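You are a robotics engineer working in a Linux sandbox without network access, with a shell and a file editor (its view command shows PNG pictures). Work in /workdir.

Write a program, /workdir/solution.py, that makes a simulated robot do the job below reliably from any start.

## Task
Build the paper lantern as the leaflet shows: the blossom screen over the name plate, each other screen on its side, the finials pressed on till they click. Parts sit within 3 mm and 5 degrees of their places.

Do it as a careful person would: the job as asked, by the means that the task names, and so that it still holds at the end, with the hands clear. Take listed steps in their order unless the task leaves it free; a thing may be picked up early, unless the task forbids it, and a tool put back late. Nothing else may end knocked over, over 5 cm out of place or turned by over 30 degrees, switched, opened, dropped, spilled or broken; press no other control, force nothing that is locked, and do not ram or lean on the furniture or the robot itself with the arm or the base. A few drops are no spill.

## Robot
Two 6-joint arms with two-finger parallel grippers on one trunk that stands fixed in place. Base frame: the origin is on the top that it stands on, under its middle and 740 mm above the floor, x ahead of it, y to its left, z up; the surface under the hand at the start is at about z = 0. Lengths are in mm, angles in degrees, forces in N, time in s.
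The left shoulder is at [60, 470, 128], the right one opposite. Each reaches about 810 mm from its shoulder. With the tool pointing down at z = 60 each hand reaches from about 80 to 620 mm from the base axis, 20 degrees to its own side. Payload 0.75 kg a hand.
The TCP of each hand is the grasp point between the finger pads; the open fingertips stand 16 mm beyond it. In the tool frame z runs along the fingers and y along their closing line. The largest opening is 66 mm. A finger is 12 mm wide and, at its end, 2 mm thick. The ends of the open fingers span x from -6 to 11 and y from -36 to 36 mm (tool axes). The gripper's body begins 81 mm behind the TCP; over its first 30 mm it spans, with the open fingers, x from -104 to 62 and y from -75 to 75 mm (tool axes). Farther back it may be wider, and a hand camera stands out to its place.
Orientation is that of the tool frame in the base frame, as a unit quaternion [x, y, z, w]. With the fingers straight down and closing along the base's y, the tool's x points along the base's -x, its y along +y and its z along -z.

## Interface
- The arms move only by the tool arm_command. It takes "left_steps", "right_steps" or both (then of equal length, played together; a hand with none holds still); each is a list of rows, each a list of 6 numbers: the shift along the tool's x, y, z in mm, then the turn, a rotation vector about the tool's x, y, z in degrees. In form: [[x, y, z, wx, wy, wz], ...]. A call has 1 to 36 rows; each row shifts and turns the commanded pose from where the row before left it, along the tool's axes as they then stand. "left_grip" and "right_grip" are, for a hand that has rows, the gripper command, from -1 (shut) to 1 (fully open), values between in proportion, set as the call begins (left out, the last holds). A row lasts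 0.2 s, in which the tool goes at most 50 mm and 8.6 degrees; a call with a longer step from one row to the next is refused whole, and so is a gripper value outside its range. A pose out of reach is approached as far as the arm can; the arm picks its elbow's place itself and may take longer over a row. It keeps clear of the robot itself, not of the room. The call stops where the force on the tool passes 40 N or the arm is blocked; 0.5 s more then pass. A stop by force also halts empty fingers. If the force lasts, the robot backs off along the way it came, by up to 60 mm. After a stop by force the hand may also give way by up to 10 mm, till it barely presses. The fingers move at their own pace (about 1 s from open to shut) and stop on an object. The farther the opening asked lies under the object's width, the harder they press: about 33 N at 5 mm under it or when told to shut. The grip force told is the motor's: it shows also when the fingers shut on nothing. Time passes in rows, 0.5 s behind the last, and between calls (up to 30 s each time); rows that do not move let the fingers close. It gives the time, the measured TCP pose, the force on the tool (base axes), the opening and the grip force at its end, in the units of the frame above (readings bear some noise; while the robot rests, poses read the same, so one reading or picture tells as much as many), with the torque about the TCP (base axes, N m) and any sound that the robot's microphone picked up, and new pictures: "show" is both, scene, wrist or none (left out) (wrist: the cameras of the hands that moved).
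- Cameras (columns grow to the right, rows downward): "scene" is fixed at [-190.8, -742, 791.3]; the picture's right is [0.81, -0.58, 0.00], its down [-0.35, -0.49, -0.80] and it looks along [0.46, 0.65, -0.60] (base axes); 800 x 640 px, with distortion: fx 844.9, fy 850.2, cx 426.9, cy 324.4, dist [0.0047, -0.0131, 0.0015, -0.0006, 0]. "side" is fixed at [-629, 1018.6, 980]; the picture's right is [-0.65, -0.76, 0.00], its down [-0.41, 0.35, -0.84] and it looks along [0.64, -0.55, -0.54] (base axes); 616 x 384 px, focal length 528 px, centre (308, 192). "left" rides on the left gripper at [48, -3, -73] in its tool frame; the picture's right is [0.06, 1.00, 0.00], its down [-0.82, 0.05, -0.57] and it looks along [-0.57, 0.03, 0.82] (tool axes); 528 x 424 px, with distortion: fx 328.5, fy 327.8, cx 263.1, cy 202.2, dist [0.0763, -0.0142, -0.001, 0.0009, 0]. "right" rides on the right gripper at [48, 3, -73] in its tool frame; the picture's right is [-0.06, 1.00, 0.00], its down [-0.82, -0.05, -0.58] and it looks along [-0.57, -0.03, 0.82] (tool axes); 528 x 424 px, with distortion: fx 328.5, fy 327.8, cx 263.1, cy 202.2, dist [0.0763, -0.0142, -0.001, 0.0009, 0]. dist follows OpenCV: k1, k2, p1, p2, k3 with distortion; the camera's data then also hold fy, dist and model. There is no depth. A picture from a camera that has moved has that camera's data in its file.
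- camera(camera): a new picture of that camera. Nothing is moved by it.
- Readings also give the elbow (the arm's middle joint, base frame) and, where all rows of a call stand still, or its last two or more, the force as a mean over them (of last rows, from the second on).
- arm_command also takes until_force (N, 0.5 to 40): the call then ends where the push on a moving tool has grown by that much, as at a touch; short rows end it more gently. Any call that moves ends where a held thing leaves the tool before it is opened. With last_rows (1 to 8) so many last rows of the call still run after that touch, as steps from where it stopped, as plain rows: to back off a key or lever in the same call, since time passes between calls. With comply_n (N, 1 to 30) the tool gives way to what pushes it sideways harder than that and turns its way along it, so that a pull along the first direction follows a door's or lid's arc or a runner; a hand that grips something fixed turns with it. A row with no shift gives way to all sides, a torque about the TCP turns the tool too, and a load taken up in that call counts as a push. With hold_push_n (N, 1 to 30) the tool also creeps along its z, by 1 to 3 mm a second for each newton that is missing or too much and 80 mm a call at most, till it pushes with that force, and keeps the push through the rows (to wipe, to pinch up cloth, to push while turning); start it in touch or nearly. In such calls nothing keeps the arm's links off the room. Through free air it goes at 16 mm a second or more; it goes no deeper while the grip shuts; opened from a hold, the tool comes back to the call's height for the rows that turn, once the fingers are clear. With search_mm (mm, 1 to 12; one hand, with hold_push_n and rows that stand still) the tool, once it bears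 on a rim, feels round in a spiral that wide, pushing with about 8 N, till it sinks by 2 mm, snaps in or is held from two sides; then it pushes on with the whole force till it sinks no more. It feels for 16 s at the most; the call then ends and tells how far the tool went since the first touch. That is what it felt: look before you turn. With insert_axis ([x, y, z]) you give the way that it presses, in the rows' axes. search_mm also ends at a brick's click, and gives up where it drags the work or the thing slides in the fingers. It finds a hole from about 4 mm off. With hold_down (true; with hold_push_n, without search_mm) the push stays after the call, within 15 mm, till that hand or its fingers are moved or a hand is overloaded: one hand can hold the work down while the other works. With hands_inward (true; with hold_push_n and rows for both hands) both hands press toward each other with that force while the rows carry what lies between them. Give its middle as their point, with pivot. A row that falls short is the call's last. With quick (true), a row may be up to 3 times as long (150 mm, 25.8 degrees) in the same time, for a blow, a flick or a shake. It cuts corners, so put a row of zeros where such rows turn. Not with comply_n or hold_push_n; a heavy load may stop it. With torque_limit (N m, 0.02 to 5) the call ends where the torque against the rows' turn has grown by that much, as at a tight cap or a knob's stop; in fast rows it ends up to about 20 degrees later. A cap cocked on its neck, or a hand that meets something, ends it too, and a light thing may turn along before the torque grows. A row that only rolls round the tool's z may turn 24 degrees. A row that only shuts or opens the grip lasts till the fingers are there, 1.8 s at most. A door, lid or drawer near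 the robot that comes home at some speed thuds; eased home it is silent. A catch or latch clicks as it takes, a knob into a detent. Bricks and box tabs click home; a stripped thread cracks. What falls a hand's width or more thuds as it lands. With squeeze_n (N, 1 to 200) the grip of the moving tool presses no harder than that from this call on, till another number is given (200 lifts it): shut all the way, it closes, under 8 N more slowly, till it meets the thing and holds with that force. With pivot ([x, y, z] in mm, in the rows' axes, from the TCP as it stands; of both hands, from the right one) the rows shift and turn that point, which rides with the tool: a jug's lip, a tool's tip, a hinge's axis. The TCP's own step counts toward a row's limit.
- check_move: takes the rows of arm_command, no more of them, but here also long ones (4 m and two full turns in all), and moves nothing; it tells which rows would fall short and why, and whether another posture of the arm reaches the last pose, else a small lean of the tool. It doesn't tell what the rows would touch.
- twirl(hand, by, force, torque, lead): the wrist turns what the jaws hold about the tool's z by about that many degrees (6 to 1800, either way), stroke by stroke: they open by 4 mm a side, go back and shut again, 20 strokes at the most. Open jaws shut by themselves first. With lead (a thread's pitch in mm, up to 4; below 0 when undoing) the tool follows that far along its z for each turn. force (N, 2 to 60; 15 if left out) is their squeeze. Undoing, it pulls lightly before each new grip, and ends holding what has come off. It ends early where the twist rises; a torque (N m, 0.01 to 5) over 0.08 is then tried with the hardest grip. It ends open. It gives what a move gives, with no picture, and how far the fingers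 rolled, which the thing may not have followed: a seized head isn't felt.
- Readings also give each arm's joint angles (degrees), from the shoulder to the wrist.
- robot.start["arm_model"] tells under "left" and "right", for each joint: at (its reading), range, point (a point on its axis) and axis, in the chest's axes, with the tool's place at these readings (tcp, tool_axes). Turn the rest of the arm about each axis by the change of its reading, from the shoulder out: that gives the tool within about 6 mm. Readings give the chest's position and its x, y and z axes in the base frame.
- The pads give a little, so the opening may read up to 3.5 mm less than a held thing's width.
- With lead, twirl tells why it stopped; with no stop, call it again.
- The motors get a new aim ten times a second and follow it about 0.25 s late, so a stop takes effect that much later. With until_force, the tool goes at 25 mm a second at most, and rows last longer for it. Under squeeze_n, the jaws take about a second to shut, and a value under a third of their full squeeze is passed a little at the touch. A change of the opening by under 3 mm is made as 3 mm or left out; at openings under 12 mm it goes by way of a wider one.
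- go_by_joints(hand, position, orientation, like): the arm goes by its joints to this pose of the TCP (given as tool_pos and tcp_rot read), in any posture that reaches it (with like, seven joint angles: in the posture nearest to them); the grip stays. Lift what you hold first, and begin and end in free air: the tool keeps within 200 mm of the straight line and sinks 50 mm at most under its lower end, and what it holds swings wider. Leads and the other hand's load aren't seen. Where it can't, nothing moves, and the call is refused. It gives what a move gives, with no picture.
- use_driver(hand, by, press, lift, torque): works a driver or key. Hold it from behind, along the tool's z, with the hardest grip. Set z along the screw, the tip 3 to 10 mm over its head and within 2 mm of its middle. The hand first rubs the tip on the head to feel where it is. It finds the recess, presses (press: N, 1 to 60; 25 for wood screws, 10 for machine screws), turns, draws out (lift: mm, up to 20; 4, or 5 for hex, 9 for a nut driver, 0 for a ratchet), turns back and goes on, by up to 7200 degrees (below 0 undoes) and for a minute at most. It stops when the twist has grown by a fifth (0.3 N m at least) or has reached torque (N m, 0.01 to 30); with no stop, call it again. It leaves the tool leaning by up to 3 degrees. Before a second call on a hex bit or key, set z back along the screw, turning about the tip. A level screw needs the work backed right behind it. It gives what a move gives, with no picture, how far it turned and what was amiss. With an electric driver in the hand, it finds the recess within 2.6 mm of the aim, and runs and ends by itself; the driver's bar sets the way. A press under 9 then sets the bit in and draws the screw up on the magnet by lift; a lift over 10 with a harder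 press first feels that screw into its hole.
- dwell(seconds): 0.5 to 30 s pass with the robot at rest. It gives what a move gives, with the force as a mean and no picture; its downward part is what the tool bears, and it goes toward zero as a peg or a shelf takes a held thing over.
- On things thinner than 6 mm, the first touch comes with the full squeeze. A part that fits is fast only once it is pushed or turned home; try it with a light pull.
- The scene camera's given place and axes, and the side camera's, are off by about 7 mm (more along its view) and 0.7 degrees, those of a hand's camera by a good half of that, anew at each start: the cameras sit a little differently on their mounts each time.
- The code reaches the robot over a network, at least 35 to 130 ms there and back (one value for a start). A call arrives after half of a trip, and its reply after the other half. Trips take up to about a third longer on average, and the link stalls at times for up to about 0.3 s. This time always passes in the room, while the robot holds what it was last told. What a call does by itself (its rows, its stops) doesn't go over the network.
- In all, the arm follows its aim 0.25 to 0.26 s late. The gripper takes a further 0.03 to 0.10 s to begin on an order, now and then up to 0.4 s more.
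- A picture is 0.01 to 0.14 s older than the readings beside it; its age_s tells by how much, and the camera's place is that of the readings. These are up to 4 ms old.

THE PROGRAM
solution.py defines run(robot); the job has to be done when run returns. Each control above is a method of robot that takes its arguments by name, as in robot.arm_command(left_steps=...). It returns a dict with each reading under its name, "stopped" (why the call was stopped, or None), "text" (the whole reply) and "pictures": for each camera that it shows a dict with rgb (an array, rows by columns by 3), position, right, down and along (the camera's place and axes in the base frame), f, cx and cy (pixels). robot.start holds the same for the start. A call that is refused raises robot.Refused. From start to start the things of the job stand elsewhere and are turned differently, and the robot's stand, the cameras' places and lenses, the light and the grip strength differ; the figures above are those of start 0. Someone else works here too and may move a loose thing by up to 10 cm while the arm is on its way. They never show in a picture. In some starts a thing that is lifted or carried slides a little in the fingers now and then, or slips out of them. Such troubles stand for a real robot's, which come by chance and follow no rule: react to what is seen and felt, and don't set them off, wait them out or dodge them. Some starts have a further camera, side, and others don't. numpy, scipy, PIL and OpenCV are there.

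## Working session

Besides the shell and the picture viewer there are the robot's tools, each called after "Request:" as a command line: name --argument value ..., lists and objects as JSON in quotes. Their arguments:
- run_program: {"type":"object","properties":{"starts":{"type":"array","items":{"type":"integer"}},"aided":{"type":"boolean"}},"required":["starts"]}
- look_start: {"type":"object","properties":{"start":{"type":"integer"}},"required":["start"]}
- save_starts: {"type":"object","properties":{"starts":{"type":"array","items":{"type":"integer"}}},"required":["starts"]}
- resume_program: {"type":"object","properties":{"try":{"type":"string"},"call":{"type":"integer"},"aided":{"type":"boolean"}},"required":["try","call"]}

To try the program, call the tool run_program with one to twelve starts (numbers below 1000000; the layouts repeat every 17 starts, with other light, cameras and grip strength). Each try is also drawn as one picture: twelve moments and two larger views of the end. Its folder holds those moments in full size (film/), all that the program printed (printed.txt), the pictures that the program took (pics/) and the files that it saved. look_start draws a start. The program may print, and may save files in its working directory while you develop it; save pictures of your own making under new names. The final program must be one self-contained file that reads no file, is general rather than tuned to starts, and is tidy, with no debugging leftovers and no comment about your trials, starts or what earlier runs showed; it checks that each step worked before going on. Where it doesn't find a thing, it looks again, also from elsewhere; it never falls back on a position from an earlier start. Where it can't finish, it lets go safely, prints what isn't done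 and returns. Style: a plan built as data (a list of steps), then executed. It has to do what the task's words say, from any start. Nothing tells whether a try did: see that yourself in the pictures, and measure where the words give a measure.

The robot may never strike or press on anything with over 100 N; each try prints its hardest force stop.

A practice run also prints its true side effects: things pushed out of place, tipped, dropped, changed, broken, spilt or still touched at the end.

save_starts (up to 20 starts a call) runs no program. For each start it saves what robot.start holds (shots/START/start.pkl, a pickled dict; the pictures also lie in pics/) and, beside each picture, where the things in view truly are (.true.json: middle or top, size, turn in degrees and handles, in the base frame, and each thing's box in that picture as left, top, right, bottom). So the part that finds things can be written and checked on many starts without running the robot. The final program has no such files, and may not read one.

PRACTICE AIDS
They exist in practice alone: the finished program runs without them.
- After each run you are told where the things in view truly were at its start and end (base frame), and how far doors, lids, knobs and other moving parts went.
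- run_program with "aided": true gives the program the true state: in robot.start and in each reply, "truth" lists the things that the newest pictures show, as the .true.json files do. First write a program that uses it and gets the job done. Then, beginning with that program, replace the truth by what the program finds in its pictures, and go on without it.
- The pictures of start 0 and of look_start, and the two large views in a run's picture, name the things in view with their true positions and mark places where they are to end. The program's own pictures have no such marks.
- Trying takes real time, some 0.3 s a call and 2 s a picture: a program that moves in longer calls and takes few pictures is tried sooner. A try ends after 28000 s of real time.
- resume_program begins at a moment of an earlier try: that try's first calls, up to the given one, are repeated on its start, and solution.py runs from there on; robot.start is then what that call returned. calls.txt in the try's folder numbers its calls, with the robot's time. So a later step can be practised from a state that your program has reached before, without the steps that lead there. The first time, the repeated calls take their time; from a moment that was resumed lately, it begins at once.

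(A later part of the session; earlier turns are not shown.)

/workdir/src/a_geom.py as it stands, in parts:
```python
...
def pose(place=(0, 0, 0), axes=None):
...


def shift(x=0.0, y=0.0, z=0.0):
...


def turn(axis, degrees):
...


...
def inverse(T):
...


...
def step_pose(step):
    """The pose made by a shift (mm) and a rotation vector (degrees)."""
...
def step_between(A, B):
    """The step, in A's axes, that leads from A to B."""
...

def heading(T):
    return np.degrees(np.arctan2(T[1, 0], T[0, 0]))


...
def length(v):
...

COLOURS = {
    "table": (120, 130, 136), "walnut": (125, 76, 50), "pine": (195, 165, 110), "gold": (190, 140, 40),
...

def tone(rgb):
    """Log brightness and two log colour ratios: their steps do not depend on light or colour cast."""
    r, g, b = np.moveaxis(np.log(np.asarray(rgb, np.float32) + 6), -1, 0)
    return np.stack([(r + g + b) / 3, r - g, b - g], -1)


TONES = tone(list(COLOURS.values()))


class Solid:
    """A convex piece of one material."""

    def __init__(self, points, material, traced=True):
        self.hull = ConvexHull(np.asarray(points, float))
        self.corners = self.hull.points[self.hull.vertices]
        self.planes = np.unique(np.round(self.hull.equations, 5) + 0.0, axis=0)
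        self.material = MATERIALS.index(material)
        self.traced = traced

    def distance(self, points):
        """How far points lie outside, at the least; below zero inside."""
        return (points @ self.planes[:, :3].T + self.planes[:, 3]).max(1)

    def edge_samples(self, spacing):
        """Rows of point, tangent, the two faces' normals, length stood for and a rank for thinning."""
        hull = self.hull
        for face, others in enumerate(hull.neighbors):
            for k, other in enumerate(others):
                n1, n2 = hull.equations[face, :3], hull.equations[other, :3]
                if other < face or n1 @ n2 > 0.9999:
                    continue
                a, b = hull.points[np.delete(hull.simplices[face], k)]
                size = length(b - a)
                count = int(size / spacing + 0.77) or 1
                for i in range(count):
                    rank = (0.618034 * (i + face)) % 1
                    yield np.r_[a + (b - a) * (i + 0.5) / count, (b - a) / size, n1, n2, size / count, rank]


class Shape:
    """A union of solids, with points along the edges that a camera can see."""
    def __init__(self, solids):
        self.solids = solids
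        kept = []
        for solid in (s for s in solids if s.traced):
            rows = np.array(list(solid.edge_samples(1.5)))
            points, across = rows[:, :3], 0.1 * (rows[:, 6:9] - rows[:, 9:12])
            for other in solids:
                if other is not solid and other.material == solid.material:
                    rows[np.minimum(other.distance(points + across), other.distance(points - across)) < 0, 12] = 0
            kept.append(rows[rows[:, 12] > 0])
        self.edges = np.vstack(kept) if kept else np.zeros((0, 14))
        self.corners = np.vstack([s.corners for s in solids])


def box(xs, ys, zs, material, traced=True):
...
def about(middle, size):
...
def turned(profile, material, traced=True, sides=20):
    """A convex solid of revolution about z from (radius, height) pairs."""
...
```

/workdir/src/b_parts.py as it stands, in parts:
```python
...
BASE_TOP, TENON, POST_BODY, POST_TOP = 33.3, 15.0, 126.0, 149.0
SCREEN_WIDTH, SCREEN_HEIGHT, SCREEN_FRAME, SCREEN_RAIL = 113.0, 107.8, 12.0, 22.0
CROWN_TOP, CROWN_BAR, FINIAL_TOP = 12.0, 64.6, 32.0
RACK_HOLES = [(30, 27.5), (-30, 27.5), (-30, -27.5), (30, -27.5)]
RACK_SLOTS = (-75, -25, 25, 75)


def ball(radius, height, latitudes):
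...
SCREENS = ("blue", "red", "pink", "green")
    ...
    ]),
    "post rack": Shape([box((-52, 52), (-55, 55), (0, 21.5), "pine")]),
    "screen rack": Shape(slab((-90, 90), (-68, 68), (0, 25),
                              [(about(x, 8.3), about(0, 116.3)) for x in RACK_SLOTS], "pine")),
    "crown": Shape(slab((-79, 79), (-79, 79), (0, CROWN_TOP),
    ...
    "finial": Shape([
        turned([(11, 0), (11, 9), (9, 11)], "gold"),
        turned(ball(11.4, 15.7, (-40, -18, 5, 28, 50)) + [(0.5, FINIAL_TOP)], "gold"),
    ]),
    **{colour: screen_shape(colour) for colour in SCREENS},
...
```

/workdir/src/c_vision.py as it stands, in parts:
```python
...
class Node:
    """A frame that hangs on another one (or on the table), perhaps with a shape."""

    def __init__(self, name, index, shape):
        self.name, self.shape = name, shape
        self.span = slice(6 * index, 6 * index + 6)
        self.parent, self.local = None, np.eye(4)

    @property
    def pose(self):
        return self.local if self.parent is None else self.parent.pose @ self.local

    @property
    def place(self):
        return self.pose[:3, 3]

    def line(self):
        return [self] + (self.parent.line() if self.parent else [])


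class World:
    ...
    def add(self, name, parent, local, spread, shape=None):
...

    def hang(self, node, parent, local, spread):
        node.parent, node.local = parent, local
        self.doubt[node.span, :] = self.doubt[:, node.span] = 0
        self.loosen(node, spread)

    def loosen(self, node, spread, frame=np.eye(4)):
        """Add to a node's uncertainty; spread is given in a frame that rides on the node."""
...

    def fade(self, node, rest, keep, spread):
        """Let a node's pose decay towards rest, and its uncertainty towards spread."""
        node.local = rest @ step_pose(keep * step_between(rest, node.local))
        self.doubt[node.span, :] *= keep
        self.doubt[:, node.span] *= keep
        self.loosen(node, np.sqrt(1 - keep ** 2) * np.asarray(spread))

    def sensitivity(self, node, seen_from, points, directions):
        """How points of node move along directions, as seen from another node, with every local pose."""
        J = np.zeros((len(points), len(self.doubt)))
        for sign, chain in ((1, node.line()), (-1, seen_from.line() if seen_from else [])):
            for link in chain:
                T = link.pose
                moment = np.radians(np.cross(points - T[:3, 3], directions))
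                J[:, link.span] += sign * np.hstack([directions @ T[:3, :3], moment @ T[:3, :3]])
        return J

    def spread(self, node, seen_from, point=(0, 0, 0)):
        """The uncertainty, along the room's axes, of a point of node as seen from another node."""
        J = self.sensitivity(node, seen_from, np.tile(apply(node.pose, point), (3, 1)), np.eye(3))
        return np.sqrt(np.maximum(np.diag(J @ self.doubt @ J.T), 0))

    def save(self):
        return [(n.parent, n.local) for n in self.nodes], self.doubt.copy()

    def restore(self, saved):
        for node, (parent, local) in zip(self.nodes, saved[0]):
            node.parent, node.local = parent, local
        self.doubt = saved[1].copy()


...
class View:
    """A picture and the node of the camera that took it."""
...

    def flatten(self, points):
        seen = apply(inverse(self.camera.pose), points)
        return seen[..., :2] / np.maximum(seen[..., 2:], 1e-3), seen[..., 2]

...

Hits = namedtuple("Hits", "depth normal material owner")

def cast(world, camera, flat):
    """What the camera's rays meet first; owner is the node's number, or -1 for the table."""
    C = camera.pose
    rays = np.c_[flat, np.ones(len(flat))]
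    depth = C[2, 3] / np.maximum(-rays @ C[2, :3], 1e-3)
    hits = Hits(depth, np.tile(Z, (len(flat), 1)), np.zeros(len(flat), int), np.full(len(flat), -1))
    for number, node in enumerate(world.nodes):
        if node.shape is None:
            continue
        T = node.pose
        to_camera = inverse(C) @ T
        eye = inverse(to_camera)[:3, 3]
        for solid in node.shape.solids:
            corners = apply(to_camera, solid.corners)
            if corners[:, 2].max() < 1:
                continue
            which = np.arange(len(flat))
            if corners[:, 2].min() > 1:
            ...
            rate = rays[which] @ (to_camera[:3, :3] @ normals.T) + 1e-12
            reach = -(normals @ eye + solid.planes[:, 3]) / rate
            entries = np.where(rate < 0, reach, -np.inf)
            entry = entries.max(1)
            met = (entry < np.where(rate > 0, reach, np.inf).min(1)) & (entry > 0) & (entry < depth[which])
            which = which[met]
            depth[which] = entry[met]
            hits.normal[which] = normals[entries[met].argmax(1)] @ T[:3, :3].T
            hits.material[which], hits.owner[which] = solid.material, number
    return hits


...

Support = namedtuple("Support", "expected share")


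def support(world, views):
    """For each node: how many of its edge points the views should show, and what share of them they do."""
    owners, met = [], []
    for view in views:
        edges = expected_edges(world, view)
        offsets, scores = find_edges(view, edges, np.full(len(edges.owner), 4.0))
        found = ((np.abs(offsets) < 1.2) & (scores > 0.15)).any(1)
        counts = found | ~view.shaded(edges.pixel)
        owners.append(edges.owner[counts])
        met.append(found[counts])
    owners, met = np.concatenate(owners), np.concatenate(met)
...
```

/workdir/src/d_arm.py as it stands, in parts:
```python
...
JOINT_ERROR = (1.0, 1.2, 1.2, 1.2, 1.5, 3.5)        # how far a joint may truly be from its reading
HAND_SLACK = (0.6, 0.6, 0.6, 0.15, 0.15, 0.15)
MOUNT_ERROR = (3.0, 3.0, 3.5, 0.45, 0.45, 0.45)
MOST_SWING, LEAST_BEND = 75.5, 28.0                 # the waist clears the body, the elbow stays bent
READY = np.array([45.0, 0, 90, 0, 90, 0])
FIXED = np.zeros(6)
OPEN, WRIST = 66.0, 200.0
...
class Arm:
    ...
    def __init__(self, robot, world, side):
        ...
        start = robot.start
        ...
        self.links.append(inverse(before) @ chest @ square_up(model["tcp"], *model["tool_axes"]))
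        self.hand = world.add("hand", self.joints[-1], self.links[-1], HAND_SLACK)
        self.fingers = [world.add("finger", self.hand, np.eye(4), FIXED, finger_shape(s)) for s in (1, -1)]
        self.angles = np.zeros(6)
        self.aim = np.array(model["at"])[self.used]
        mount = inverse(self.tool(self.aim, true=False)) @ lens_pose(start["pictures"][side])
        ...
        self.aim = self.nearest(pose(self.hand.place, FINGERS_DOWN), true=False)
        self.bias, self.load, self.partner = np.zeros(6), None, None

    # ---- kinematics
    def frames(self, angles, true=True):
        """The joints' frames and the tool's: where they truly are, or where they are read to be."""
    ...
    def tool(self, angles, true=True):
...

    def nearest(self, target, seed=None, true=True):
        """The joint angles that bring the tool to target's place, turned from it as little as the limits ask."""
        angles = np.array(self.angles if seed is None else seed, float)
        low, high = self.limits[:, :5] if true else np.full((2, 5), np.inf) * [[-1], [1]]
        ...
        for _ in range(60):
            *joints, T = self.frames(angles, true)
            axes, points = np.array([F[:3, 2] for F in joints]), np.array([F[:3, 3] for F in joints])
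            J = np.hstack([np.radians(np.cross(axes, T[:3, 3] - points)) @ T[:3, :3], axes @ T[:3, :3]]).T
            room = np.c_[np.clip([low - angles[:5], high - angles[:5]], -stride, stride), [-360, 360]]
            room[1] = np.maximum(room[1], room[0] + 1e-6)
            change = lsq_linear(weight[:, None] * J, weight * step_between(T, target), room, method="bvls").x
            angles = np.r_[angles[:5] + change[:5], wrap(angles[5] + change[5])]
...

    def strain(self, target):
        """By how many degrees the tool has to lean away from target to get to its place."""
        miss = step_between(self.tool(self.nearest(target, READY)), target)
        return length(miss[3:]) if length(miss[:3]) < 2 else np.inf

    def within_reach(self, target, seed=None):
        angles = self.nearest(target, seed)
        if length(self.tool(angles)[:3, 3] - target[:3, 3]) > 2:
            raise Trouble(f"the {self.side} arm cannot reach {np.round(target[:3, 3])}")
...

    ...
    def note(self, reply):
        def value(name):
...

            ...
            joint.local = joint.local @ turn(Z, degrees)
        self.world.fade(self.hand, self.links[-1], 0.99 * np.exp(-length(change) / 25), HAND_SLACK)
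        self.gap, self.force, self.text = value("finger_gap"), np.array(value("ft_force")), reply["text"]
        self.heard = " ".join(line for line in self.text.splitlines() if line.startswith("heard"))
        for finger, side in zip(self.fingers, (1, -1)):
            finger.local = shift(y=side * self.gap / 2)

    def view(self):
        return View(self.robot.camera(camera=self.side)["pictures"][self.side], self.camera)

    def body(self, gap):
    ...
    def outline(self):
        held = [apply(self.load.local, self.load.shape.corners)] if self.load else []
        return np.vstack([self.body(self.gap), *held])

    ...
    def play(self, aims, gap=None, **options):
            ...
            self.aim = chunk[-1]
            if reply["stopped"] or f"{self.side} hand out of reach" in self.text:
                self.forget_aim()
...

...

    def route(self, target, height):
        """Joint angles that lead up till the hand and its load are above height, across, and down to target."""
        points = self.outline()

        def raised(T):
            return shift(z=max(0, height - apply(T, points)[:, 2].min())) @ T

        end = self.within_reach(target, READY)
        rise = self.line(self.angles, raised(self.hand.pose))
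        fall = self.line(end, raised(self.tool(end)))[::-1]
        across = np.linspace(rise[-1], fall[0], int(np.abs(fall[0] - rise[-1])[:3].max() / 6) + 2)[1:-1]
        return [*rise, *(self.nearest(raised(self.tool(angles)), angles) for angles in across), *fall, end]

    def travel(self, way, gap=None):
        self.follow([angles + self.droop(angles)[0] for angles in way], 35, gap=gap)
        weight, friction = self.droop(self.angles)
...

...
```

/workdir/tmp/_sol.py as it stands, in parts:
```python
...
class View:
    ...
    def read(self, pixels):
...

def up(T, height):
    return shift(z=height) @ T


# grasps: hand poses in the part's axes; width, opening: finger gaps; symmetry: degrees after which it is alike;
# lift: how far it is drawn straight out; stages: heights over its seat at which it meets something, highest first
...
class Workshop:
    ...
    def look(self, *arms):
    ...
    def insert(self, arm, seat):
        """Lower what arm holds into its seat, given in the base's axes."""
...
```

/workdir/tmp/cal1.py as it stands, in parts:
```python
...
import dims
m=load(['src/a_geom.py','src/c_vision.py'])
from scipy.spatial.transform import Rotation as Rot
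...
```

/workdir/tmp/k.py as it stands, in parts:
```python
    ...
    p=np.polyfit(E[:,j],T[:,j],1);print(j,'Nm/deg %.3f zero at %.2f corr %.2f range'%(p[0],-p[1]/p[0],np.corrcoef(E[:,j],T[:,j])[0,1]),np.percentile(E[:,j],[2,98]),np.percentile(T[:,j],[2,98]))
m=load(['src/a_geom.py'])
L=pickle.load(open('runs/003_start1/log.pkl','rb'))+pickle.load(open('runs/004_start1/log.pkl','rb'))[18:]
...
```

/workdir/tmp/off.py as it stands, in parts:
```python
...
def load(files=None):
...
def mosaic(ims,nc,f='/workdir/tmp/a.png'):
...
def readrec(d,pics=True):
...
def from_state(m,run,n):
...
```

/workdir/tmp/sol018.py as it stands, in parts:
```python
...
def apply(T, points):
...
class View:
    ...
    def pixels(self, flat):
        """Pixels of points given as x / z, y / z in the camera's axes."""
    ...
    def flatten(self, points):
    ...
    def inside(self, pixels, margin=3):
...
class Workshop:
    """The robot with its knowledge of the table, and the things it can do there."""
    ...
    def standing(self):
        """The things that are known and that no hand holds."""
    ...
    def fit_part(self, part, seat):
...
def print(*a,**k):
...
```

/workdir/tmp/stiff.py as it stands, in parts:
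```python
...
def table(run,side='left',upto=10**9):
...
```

```bash
cd /workdir && python3 tmp/mo.py 018_start2 1.3 3 o354_right:380,300,330,330 o360_right:380,350,330,330 o370_right:380,350,330,330 o375_left:380,300,330,330 o381_left:380,350,330,330 o389_right:380,130,330,330
```

```text
(no output)
```

View /workdir/tmp/a.png

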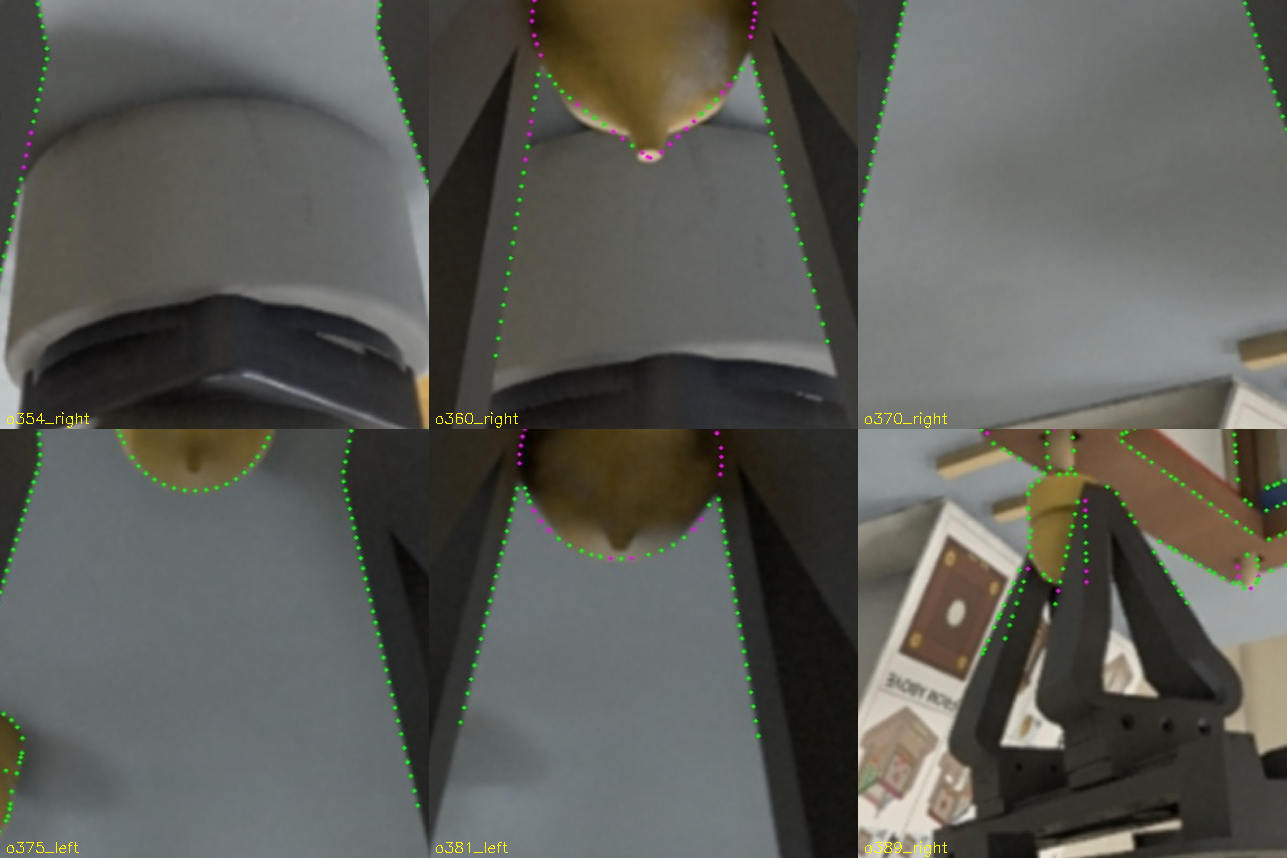

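```bash
cd /workdir && python3 - <<'E'
import sys;sys.path.insert(0,'tmp')
from off import *
R=readrec('runs/018_start2')
ims=[]
for n,side,c in ((354,'right',(265,110)),(360,'right',(275,175)),(375,'left',(265,125)),(381,'left',(265,170)),(389,'right',(215,105)),(418,'right',(215,105))):
    im=None
    for k in (n,n-1):
        p=R[k][2].get('pictures') or {}
        if side in p: im=p[side]['rgb'];break
    im=im[...,::-1]
    x,y=c;h=70 if n<385 else 35
    im=cv2.resize((255*(im[max(y-h,0):y+h,x-h:x+h]/255)**.7).astype('u1'),(420,420),interpolation=cv2.INTER_CUBIC);ims.append(im)
mosaic(ims,3)
E
```

```text
(no output)
```

View /workdir/tmp/a.png

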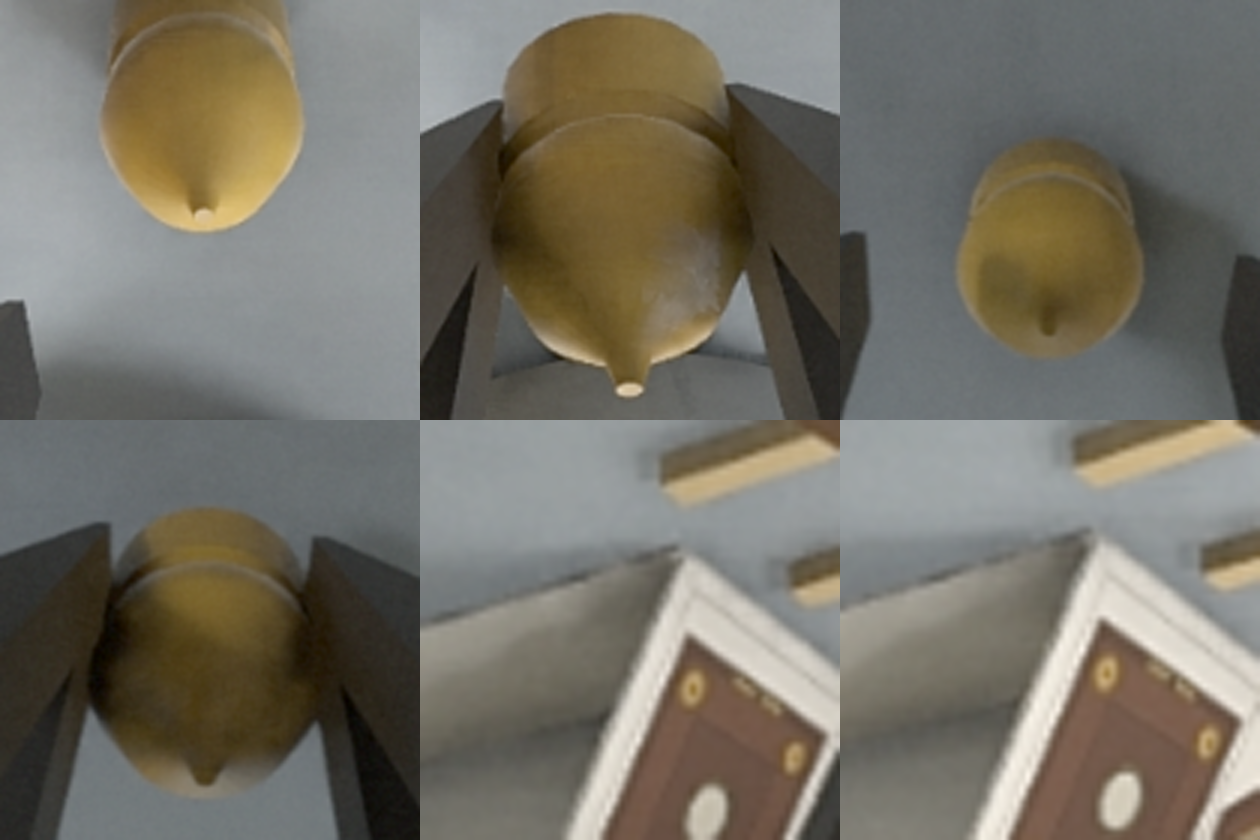

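```bash
cd /workdir && cat > tmp/fin.py <<'E'
from off import *
import os
m=load(['/workdir/tmp/sol018.py'])
out=[]
_l=m._look
def lk(s,*arms,**k):
    _l(s,*arms,**k)
    for v in s.views:
        for t in s.standing():
            if t.name=='finial' and t.parent is None:
                fl,d=v.flatten(m.apply(t.pose,t.shape.corners));px=v.pixels(fl)
                if d.min()>20 and d.mean()<260 and v.inside(px,8).all():
                    a=np.maximum(px.min(0).astype(int)-8,0);b=px.max(0).astype(int)+9
                    out.append(dict(C=v.camera.pose,P=t.pose,f=v.focal,c=v.centre,dist=v.dist,a=a,rgb=v.rgb[a[1]:b[1],a[0]:b[0]].copy()))
m.Workshop.look=lk
m.print=lambda *a,**k:None
run=sys.argv[1]
ns=sorted(int(os.path.basename(f)[5:-4]) for f in glob.glob(f'/workdir/runs/{run}/state*.pkl'))
r,s,steps=from_state(m,run,ns[9])
try:
    for p,S in steps: s.fit_part(p,S)
except Exception as e: print(repr(e))
pickle.dump(out,open(f'/workdir/tmp/fin_{run}.pkl','wb'));print(len(out))
E
cd tmp; export OMP_NUM_THREADS=1; (python3 fin.py 018_start2 & python3 fin.py 018_start4; wait; python3 fin.py 018_start8)
```

```text
Trouble('the fingers do not hold the finial')
14
28
Trouble('the fingers do not hold the finial')
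18
```

```bash
cd /workdir/tmp && cat > fin2.py <<'E'
from off import *
from scipy.optimize import least_squares
m=load()
V=sum((pickle.load(open(f,'rb')) for f in glob.glob('fin_018*.pkl')),[])
data=[];ims=[]
for v in V:
    rgb=v['rgb'];S=4
    big=cv2.resize(rgb,None,fx=S,fy=S,interpolation=cv2.INTER_CUBIC)
    y=big[...,0]-big[...,2]
    bg=np.median(np.r_[y[0],y[-1],y[:,0],y[:,-1]])
    # linear chroma, half-way threshold against a local maximum
    loc=cv2.dilate(y,np.ones((13,13)))
    mask=((y-bg>0.5*(loc-bg))&(y-bg>14)).astype('u1')
    c=max(cv2.findContours(mask,cv2.RETR_EXTERNAL,cv2.CHAIN_APPROX_NONE)[0],key=cv2.contourArea)[::6,0]
    px=(c+.5)/S-.5+v['a']
    K=np.array([[v['f'][0],0,v['c'][0]],[0,v['f'][1],v['c'][1]],[0,0,1]])
    fl=cv2.undistortPoints(px[:,None].astype(float),K,v['dist'])[:,0]
    d=np.c_[fl,np.ones(len(fl))]@v['C'][:3,:3].T
    e=v['C'][:3,3]-v['P'][:3,3]
    data.append((e,d/np.linalg.norm(d,axis=1,keepdims=True)))
print(np.round(sorted(np.degrees(np.arcsin(e[2]/np.linalg.norm(e))) for e,d in data)))
zk=np.array([0,5,9,11,13,15,17,19,21,23,25,27,29,32.]);r0=np.array([11,11,11,9.5,11,11.4,11.3,10.8,10,8.5,6.5,4,2,.9])
zz=np.linspace(0,32,129)
def res(p):
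    r=np.interp(zz,zk,p[:len(zk)]);o=[]
    for (e,d),s in zip(data,p[len(zk):].reshape(-1,2)):
        t=(zz[None]-e[2])/d[:,2:]
        q=np.hypot(e[0]+s[0]+t*d[:,:1],e[1]+s[1]+t*d[:,1:2])
        o.append((q-r).min(1)*(np.abs(d[:,2])*.5+.5)*120/np.linalg.norm(e))
    return np.concatenate(o+[.15*(p[:len(zk)]-r0),.05*p[len(zk):]])
s=least_squares(res,np.r_[r0,np.zeros(2*len(data))],loss='cauchy',f_scale=.25,max_nfev=25)
print(np.c_[zk,s.x[:len(zk)]].T,np.median(np.abs(s.fun)))
print(np.abs(s.x[len(zk):]).mean())
E
python3 fin2.py
```

```text
Traceback (most recent call last):
  File "/workdir/tmp/fin2.py", line 14, in <module>
    c=max(cv2.findContours(mask,cv2.RETR_EXTERNAL,cv2.CHAIN_APPROX_NONE)[0],key=cv2.contourArea)[::6,0]
      ~~~^^^^^^^^^^^^^^^^^^^^^^^^^^^^^^^^^^^^^^^^^^^^^^^^^^^^^^^^^^^^^^^^^^^^^^^^^^^^^^^^^^^^^^^
ValueError: max() iterable argument is empty
```

```bash
cd /workdir/tmp && python3 - <<'E'
s=open('fin2.py').read()
s=s.replace("    c=max(","    if mask.mean()<.25 or mask.mean()>.75: continue\n    c=max(")
open('fin2.py','w').write(s)
E
python3 fin2.py
```

```text
[41. 42. 44. 48. 50. 55. 57. 58. 59. 59. 60. 65. 65. 66. 66. 67. 67. 68. 68. 68. 69. 69. 69. 70. 70. 70. 70. 71. 71. 71. 71. 71. 71. 71. 72. 72. 72. 72. 73. 74. 74. 74. 74. 74. 74. 75. 75. 75. 76.
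 76. 77.]
[[ 0.    5.    9.   11.   13.   15.   17.   19.   21.   23.   25.   27.   29.   32.  ]
 [10.99 11.06 11.04  9.45 10.87 11.01 11.56 10.81  9.6   8.82  7.81  4.    2.    0.66]] 0.07791625971828263
0.3636196730285681
```

```bash
cd /workdir && cp -r src tmp/src018 && python3 - <<'E'
import re
def sub(f,a,b,n=1):
    s=open(f).read();assert s.count(a)>=1,(f,a);open(f,'w').write(s.replace(a,b) if n==0 else s.replace(a,b,n))
f='src/a_geom.py'
s=open(f).read()
i=s.index('COLOURS = {');j=s.index('class Solid')
s=s[:i]+'''def tone(rgb):
    """Log brightness and two log colour ratios: their steps do not depend on light or colour cast."""
    r, g, b = np.moveaxis(np.log(np.asarray(rgb, np.float32) + 6), -1, 0)
    return np.stack([(r + g + b) / 3, r - g, b - g], -1)


TONE_AGAINST_TABLE = {
    "table": (0, 0, 0), "black": (-1.0, 0.07, -0.05), "white": (0.45, 0.09, -0.11),
    "walnut": (-0.45, 0.44, -0.38), "pine": (0.17, 0.23, -0.40), "gold": (-0.15, 0.32, -0.95),
    "pink": (0.1, 0.68, 0.2), "green": (-0.45, -0.5, -0.62), "red": (-0.6, 1.1, -0.32), "blue": (-0.3, -0.33, 0.43),
}
MATERIALS = list(TONE_AGAINST_TABLE)
TONES = np.array(list(TONE_AGAINST_TABLE.values()), np.float32)


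'''+s[j:]
s=s.replace('''"""Rows of point, tangent, the two faces' normals, length stood for and a rank for thinning."""''','''"""Rows of point, tangent, the two faces' normals, length stood for, a rank for thinning and material."""''')
s=s.replace('''                    rank = (0.618034 * (i + face)) % 1
                    yield np.r_[a + (b - a) * (i + 0.5) / count, (b - a) / size, n1, n2, size / count, rank]''','''                    point, rank = a + (b - a) * (i + 0.5) / count, (0.618034 * (i + face)) % 1
                    yield np.r_[point, (b - a) / size, n1, n2, size / count, rank, self.material]''')
s=s.replace("np.zeros((0, 14))","np.zeros((0, 15))")
s=s.replace('''        self.corners = np.vstack([s.corners for s in solids])
''','''        self.corners = np.vstack([s.corners for s in solids])
        self.middle = (self.corners.min(0) + self.corners.max(0)) / 2
''')
s=s.replace('''def heading(T):''','''def up(T, height):
    return shift(z=height) @ T


def heading(T):''')
s=s.rstrip('\n')+'\n'
open(f,'w').write(s)

f='src/b_parts.py'
sub(f,'"plate"','"gold"')
sub(f,'''        turned([(11, 0), (11, 9), (9, 11)], "gold"),
        turned(ball(11.4, 15.7, (-40, -18, 5, 28, 50)) + [(0.5, FINIAL_TOP)], "gold"),
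    ]),''','''        turned([(11, 0), (11, 9), (9.4, 11)], "gold"),
        turned(ball(11.4, FINIAL_BALL, (-36, -14, 6, 28, 52)) + [(2, 28.5)], "gold"),
        turned([(2, 28), (0.8, 32)], "gold", sides=8),
    ]),
    "trunk": Shape([turned([(45, 0), (45, 45), (25, 110)], "table", traced=False)]),''')
sub(f,'CROWN_TOP, CROWN_BAR, FINIAL_TOP = 12.0, 64.6, 32.0','CROWN_TOP, CROWN_BAR, FINIAL_BALL = 12.0, 64.6, 16.2')
sub(f,'''RACK_HOLES = [(30, 27.5), (-30, 27.5), (-30, -27.5), (30, -27.5)]
RACK_SLOTS = (-75, -25, 25, 75)
''','''RACK_HOLES = [shift(x, y, 6) for x in (-30, 30) for y in (-27.5, 27.5)]
RACK_SLOTS = [shift(x, 0, 5) @ turn(Z, 90) for x in (-75, -25, 25, 75)]
''')
sub(f,"[(about(x, 8.3), about(0, 116.3)) for x in RACK_SLOTS]","[(about(slot[0, 3], 8.3), about(0, 116.3)) for slot in RACK_SLOTS]")
open(f,'a').write('''
UPRIGHT = np.eye(4)
RESTS = {                               # how each thing can lie on a level top
    "base": [UPRIGHT], "screen rack": [UPRIGHT], "post rack": [UPRIGHT], "crown": [shift(z=10), UPRIGHT],
    "finial": [UPRIGHT, shift(-14, 0, 11.3) @ turn(Y, 90)],
    "post": [shift(-70, 0, 10) @ turn(Y, 90)],
    **dict.fromkeys(SCREENS, [shift(0, 54, 3) @ turn(X, 90)]),
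}
''')

f='src/c_vision.py'
sub(f,'''        self.parent, self.local = None, np.eye(4)
''','''        self.parent, self.local, self.found = None, np.eye(4), True
''')
sub(f,'''    def line(self):
        return [self] + (self.parent.line() if self.parent else [])
''','''    @property
    def middle(self):
        return apply(self.pose, self.shape.middle)

    @property
    def known(self):
        return all(node.found for node in self.line())

    def line(self):
        return [self] + (self.parent.line() if self.parent else [])
''')
sub(f,'''    def hang(self, node, parent, local, spread):''','''    def shown(self):
        """The nodes that pictures can be expected to show, with their numbers."""
        return [(number, node) for number, node in enumerate(self.nodes) if node.shape and node.known]

    def hang(self, node, parent, local, spread=0.0):''')
s=open(f).read()
i=s.index('    def fade(');j=s.index('    def sensitivity')
s=s[:i]+'''    def slide(self, node, spread):
        """Add uncertainty that is given in the room's axes, about the node's middle."""
        self.loosen(node, spread, pose(node.shape.middle, node.pose[:3, :3].T))

    def fade(self, node, rest, keep):
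        """Let a node's pose decay towards rest, and its uncertainty with it."""
        node.local = rest @ step_pose(keep * step_between(rest, node.local))
        self.doubt[node.span, :] *= keep
        self.doubt[:, node.span] *= keep

'''+s[j:]
i=s.index('    def spread(');j=s.index('    def save(')
s=s[:i]+'''    def tie(self, node, camera, spread):
        """Take in that node's middle lies where camera now has it, to within spread across the line of sight."""
        across = np.linalg.svd([node.middle - camera.place])[2][1:]
        J = self.sensitivity(node, camera, np.tile(node.middle, (2, 1)), across)
        shared = self.doubt @ J.T
        self.doubt = self.doubt - shared @ np.linalg.solve(J @ shared + spread ** 2 * np.eye(2), shared.T)

'''+s[j:]
s=s.replace('''        return [(n.parent, n.local) for n in self.nodes], self.doubt.copy()''','''        return [(n.parent, n.local, n.found) for n in self.nodes], self.doubt.copy()''')
s=s.replace('''        for node, (parent, local) in zip(self.nodes, saved[0]):
            node.parent, node.local = parent, local''','''        for node, state in zip(self.nodes, saved[0]):
            node.parent, node.local, node.found = state''')
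s=s.replace('''    for number, node in enumerate(world.nodes):
        if node.shape is None:
            continue
''','''    for number, node in world.shown():
''')
s=s.replace('''    def flatten(self, points):''','''    def rays(self, pixels):
        """The directions, in the room's axes, in which these pixels look."""
        flat = (pixels - self.centre) / self.focal
        for _ in range(4):
            flat = flat + (pixels - self.pixels(flat)) / self.focal
        return np.c_[flat, np.ones(len(flat))] @ self.camera.pose[:3, :3].T

    def flatten(self, points):''')
s=s.replace('''Hits = namedtuple("Hits", "depth normal material owner")''','''Hits = namedtuple("Hits", "depth normal material")''')
s=s.replace('''"""What the camera's rays meet first; owner is the node's number, or -1 for the table."""''','''"""What the camera's rays meet first."""''')
s=s.replace(''', np.zeros(len(flat), int), np.full(len(flat), -1))
    for number, node in world.shown():''',''', np.zeros(len(flat), int))
    for _, node in world.shown():''')
s=s.replace("hits.material[which], hits.owner[which] = solid.material, number","hits.material[which] = solid.material")
s=s.replace('''Support = namedtuple("Support", "expected share")
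''','''class Support(namedtuple("Support", "expected share")):
    """How many edge points of a thing the pictures should show, and what share of them they do."""

    @property
    def evidence(self):
        return self.expected * (2 * self.share - 1)
''')
s=s.replace('''    """For each node: how many of its edge points the views should show, and what share of them they do."""
''','''    """The Support that the views give to each node."""
''')
s=s.rstrip('\n')+'\n'
open(f,'w').write(s)

f='src/d_arm.py'
sub(f,"HAND_SLACK = (0.6, 0.6, 0.6, 0.15, 0.15, 0.15)\n","HAND_SLACK = np.array([0.7, 0.7, 0.7, 0.3, 0.3, 0.3])  # what changes with posture, about the wrist\n")
sub(f,'''        self.hand = world.add("hand", self.joints[-1], self.links[-1], HAND_SLACK)
''','''        self.hand = world.add("hand", self.joints[-1], self.links[-1], FIXED)
        self.slacken(1)
''')
sub(f,"        self.angles = np.zeros(6)\n","        self.angles, self.bias, self.heard = np.zeros(6), np.zeros(6), \"\"\n        self.load = self.partner = None\n")
sub(f,"        self.bias, self.load, self.partner = np.zeros(6), None, None\n","")
sub(f,'''    def nearest(self, target, seed=None, true=True):
        """The joint angles that bring the tool to target's place, turned from it as little as the limits ask."""
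''','''    @property
    def tip(self):
        """The point that counts: the foot of what the hand holds, else the grasp point."""
        return pose(self.load.local[:3, 3]) if self.load else np.eye(4)

    def nearest(self, target, seed=None, true=True):
        """The joint angles that put the tip where target would, the tool leaning as little as the limits ask."""
        tip = self.tip if true else np.eye(4)
''')
sub(f,'''            *joints, T = self.frames(angles, true)
''','''            *joints, T = self.frames(angles, true)
            T = T @ tip
''')
sub(f,"weight * step_between(T, target), room","weight * step_between(T, target @ tip), room")
sub(f,'''        miss = step_between(self.tool(self.nearest(target, READY)), target)
''','''        miss = step_between(self.tool(self.nearest(target, READY)) @ self.tip, target @ self.tip)
''')
sub(f,"length(self.tool(angles)[:3, 3] - target[:3, 3]) > 2","length(((self.tool(angles) - target) @ self.tip)[:3, 3]) > 2")
sub(f,'''        self.world.fade(self.hand, self.links[-1], 0.99 * np.exp(-length(change) / 25), HAND_SLACK)
        self.gap, self.force, self.text = value("finger_gap"), np.array(value("ft_force")), reply["text"]
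        self.heard = " ".join(line for line in self.text.splitlines() if line.startswith("heard"))
''','''        keep = 0.99 * np.exp(-length(change) / 25)
        self.world.fade(self.hand, self.links[-1], keep)
        self.slacken(np.sqrt(1 - keep ** 2))
        self.gap, self.force = value("finger_gap"), np.array(value("ft_force"))
        self.heard += str(reply.get("heard") or "")
''')
sub(f,'''    def view(self):
        return View(self.robot.camera(camera=self.side)["pictures"][self.side], self.camera)
''','''    def slacken(self, scale):
        self.world.loosen(self.hand, scale * HAND_SLACK, shift(z=-WRIST))

    def view(self):
        reply = self.robot.camera(camera=self.side)
        self.heard += str(reply.get("heard") or "")
        return View(reply["pictures"][self.side], self.camera)
''')
sub(f,"held = [apply(self.load.local, self.load.shape.corners)] if self.load else []","held = [apply(self.load.local, self.load.shape.edges[::7, :3])] if self.load else []")
sub(f,'''f"{self.side} hand out of reach" in self.text''','''f"{self.side} hand out of reach" in reply["text"]''')
s=open(f).read()
i=s.index('    def route(');j=s.index('    def travel(')
s=s[:i]+'''    def route(self, target, height):
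        """Three runs of joint angles: up till the hand and its load are above height, across, down to target."""
        points = self.outline()

        def raised(T):
            return up(T, max(0, height - apply(T, points)[:, 2].min()))

        end = self.within_reach(target, READY)
        *rise, top = self.line(self.angles, raised(self.hand.pose))
        *fall, over = self.line(end, raised(self.tool(end)))
        count = int((np.abs(over - top) / [5, 5, 5, 12, 12, 15]).max()) + 2
        across = [self.nearest(raised(self.tool(angles)), angles) for angles in np.linspace(top, over, count)]
        return rise, across, [*fall[::-1], end]

'''+s[j:]
open(f,'w').write(s)
E
cat > src/e_find.py <<'E'


# ---------------------------------------------------------------- finding things by their colours

TABLE, HIDDEN = MATERIALS.index("table"), MATERIALS.index("black")
WORKSPACE = np.array([(-40, -480), (600, 480)])         # corners of the part of the table that is searched


def unexplained(world, view):
    """The material that each pixel looks like; HIDDEN where the robot or a known thing accounts for it."""
    tones = tone(view.rgb)
    plain = (np.abs(tones[..., 1:]).max(2) < 0.2) & (tones[..., 0] > np.median(tones[..., 0]) - 0.3)
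    tones -= np.median(tones[plain] if plain.any() else tones[0], 0)
    labels = np.square((tones[..., None, :] - TONES) * np.float32([0.2, 1, 1])).sum(3).argmin(2)
    covers = np.zeros((len(MATERIALS), *labels.shape), np.uint8)
    for _, node in world.shown():
        for solid in node.shape.solids:
            flat, depth = view.flatten(apply(node.pose, solid.corners))
            if depth.min() > 10:
                outline = cv2.convexHull(np.round(view.pixels(flat)).astype(np.int32))
                cv2.fillConvexPoly(covers[solid.material], outline, 1)
                cv2.polylines(covers[solid.material], [outline], True, 1, 5)
    covers[TABLE] = 0
    return np.where(np.take_along_axis(covers, labels[None], 0)[0], HIDDEN, labels)


def template(world, thing, dice, count=200):
    """Points just inside the edges of a thing and of what stands on it, in its axes, and their materials."""
    points, materials = [], []
    for node in world.nodes:
        if thing in node.line():
            rows = node.shape.edges
            points.append(apply(inverse(thing.pose) @ node.pose, rows[:, :3] - 0.6 * (rows[:, 6:9] + rows[:, 9:12])))
            materials.append(rows[:, 14].astype(int))
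    chosen = dice.integers(sum(map(len, points)), size=count)
    return np.vstack(points)[chosen], np.concatenate(materials)[chosen]


def likeness(view, labels, points, materials):
    """How well the colours bear out each set of points, from -1 to 1; what cannot be seen counts as nought."""
    flat, depth = view.flatten(points)
    pixels = view.pixels(flat)
    u, v = np.moveaxis(np.clip(np.round(pixels), 0, view.size - 1).astype(int), -1, 0)
    seen = np.where(view.inside(pixels, 0) & (depth > 10), labels[v, u], HIDDEN)
    return np.select([seen == materials, seen == HIDDEN, seen == TABLE], [1, 0, -1], -0.4).mean(-1)


def ground(world, places):
    """The height of the table, or of the base or rack that covers it, at these places."""
    heights = np.zeros(len(places))
    for _, node in world.shown():
        if node.name in ("base", "post rack", "screen rack"):
            corner = node.shape.corners.max(0)[:2]
            covered = (np.abs((places - node.place[:2]) @ node.pose[:2, :2]) < corner).all(1)
            heights[covered] = node.shape.solids[0].corners[:, 2].max()
    return heights


def best_match(world, view, labels, points, materials, dice):
    """The likeness and pose with which a template, resting as given, suits the picture best."""
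    def placed(guesses):
        x, y, yaw = guesses.T[:, :, None]
        cos, sin = np.cos(yaw), np.sin(yaw)
        return np.stack([x + cos * points[:, 0] - sin * points[:, 1], y + sin * points[:, 0] + cos * points[:, 1],
                         ground(world, guesses[:, :2])[:, None] + points[:, 2]], -1)

    main = np.bincount(materials).argmax()
    pixels = np.argwhere(labels == main)[:, ::-1]
    rays, eye = view.rays(pixels), view.camera.place
    spots = eye[:2] + rays[:, :2] * eye[2] / np.maximum(-rays[:, 2:], 1e-3)
    rays = rays[((spots > WORKSPACE[0]) & (spots < WORKSPACE[1])).all(1)]
    if len(rays) < 30:
        return -1.0, None
    rays, anchors = dice.choice(rays, 3000), dice.choice(points[materials == main], 3000)
    yaw = dice.uniform(0, 2 * np.pi, 3000)
    drop = eye[2] - anchors[:, 2] - dice.choice([0, 0, BASE_TOP], 3000)
    lever = (anchors[:, 0] + 1j * anchors[:, 1]) * np.exp(1j * yaw)
    guesses = np.c_[eye[:2] - rays[:, :2] * (drop / rays[:, 2])[:, None] - np.c_[lever.real, lever.imag], yaw]
    size = np.linalg.norm(points[:, :2], axis=1).max()
    for share in (0.15, 0.1, 0.06, 0.04, 0.02, 0.0):
        scores = likeness(view, labels, placed(guesses), materials)
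        best = guesses[np.argsort(-scores)[:40]]
        guesses = np.vstack([best, np.repeat(best, 15, 0) + dice.normal(size=(600, 3)) * share * [size, size, 1.3]])
    x, y, yaw = best[0]
    return scores.max(), shift(x, y, ground(world, best[:1, :2])[0]) @ turn(Z, np.degrees(yaw))
E
sed -i 's/dice.normal(size=(600, 3)) \* share \* \[size, size, 1.3\]\])/dice.normal(0, share, (600, 3)) * [size, size, 1.3]])/' src/e_find.py
python3 - <<'E'
import pickle,numpy as np
s=pickle.load(open('/workdir/shots/0/start.pkl','rb'))
print(s['arm_model']['left']['range'],s.keys())
for k in range(17):
    s=pickle.load(open(f'/workdir/shots/{k}/start.pkl','rb'));print(k,s['chest position'],s['arm_model']['left']['point'][1],s['left_tool_pos'],s['right_tool_pos'])
E
```

```text
[[-175.0, 175.0], [-104.0, 70.0], [0.0, 0.0], [2.0, 178.0], [-175.0, 175.0], [-105.0, 126.0], [-175.0, 175.0]] dict_keys(['stopped', 'text', 't', 'left_tool_pos', 'left_tcp_rot', 'left_ft_force', 'left_torque', 'left_finger_gap', 'left_grasp_force', 'left_joint angles', 'left_elbow', 'right_tool_pos', 'right_tcp_rot', 'right_ft_force', 'right_torque', 'right_finger_gap', 'right_grasp_force', 'right_joint angles', 'right_elbow', 'chest position', 'chest axes', 'pictures', 'arm_model'])
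0 [0.1, -0.0, 128.1] [60.0, 470.0, 0.0] [274.4, 316.3, 337.0] [395.6, -470.6, 203.6]
1 [0.1, -0.2, 128.0] [60.0, 470.0, 0.0] [412.3, 386.2, 246.8] [288.7, -0.9, 223.7]
2 [-0.0, -0.1, 128.1] [60.0, 470.0, 0.0] [366.8, 385.2, 247.5] [288.7, 2.3, 223.9]
3 [-0.1, -0.3, 128.1] [60.0, 470.0, 0.0] [365.3, 201.8, 225.4] [350.2, -46.3, 223.4]
4 [0.0, -0.1, 128.1] [60.0, 470.0, 0.0] [363.8, 310.0, 273.6] [288.9, -2.6, 223.4]
5 [-0.1, 0.1, 128.0] [60.0, 470.0, 0.0] [298.0, 293.3, 329.0] [395.7, -469.3, 203.7]
6 [-0.1, -0.2, 127.9] [60.0, 470.0, 0.0] [319.3, 269.8, 252.7] [286.1, -39.0, 252.9]
7 [-0.1, 0.1, 127.9] [60.0, 470.0, 0.0] [346.6, 367.2, 269.9] [395.6, -469.7, 203.7]
8 [0.0, 0.1, 128.1] [60.0, 470.0, 0.0] [364.1, 414.0, 276.7] [289.3, -2.7, 223.3]
9 [-0.1, 0.0, 128.2] [60.0, 470.0, 0.0] [290.7, 301.4, 302.6] [288.4, -7.3, 223.5]
10 [-0.0, 0.0, 128.0] [60.0, 470.0, 0.0] [397.6, 403.6, 250.1] [286.5, -30.6, 223.9]
11 [-0.1, 0.1, 128.0] [60.0, 470.0, 0.0] [301.3, 184.6, 267.3] [347.7, -60.2, 224.3]
12 [-0.1, -0.0, 128.2] [60.0, 470.0, 0.0] [378.4, 325.2, 283.9] [278.8, -73.0, 263.4]
13 [-0.3, -0.1, 128.1] [60.0, 470.0, 0.0] [347.7, 413.3, 295.1] [288.1, -13.6, 223.2]
14 [-0.1, 0.1, 128.1] [60.0, 470.0, 0.0] [338.4, 348.1, 283.1] [395.8, -469.3, 203.6]
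15 [-0.0, 0.1, 127.9] [60.0, 470.0, 0.0] [269.4, 230.2, 323.1] [351.4, -35.8, 224.1]
16 [-0.1, -0.0, 128.0] [60.0, 470.0, 0.0] [296.3, 295.6, 315.1] [395.7, -470.5, 203.6]
```

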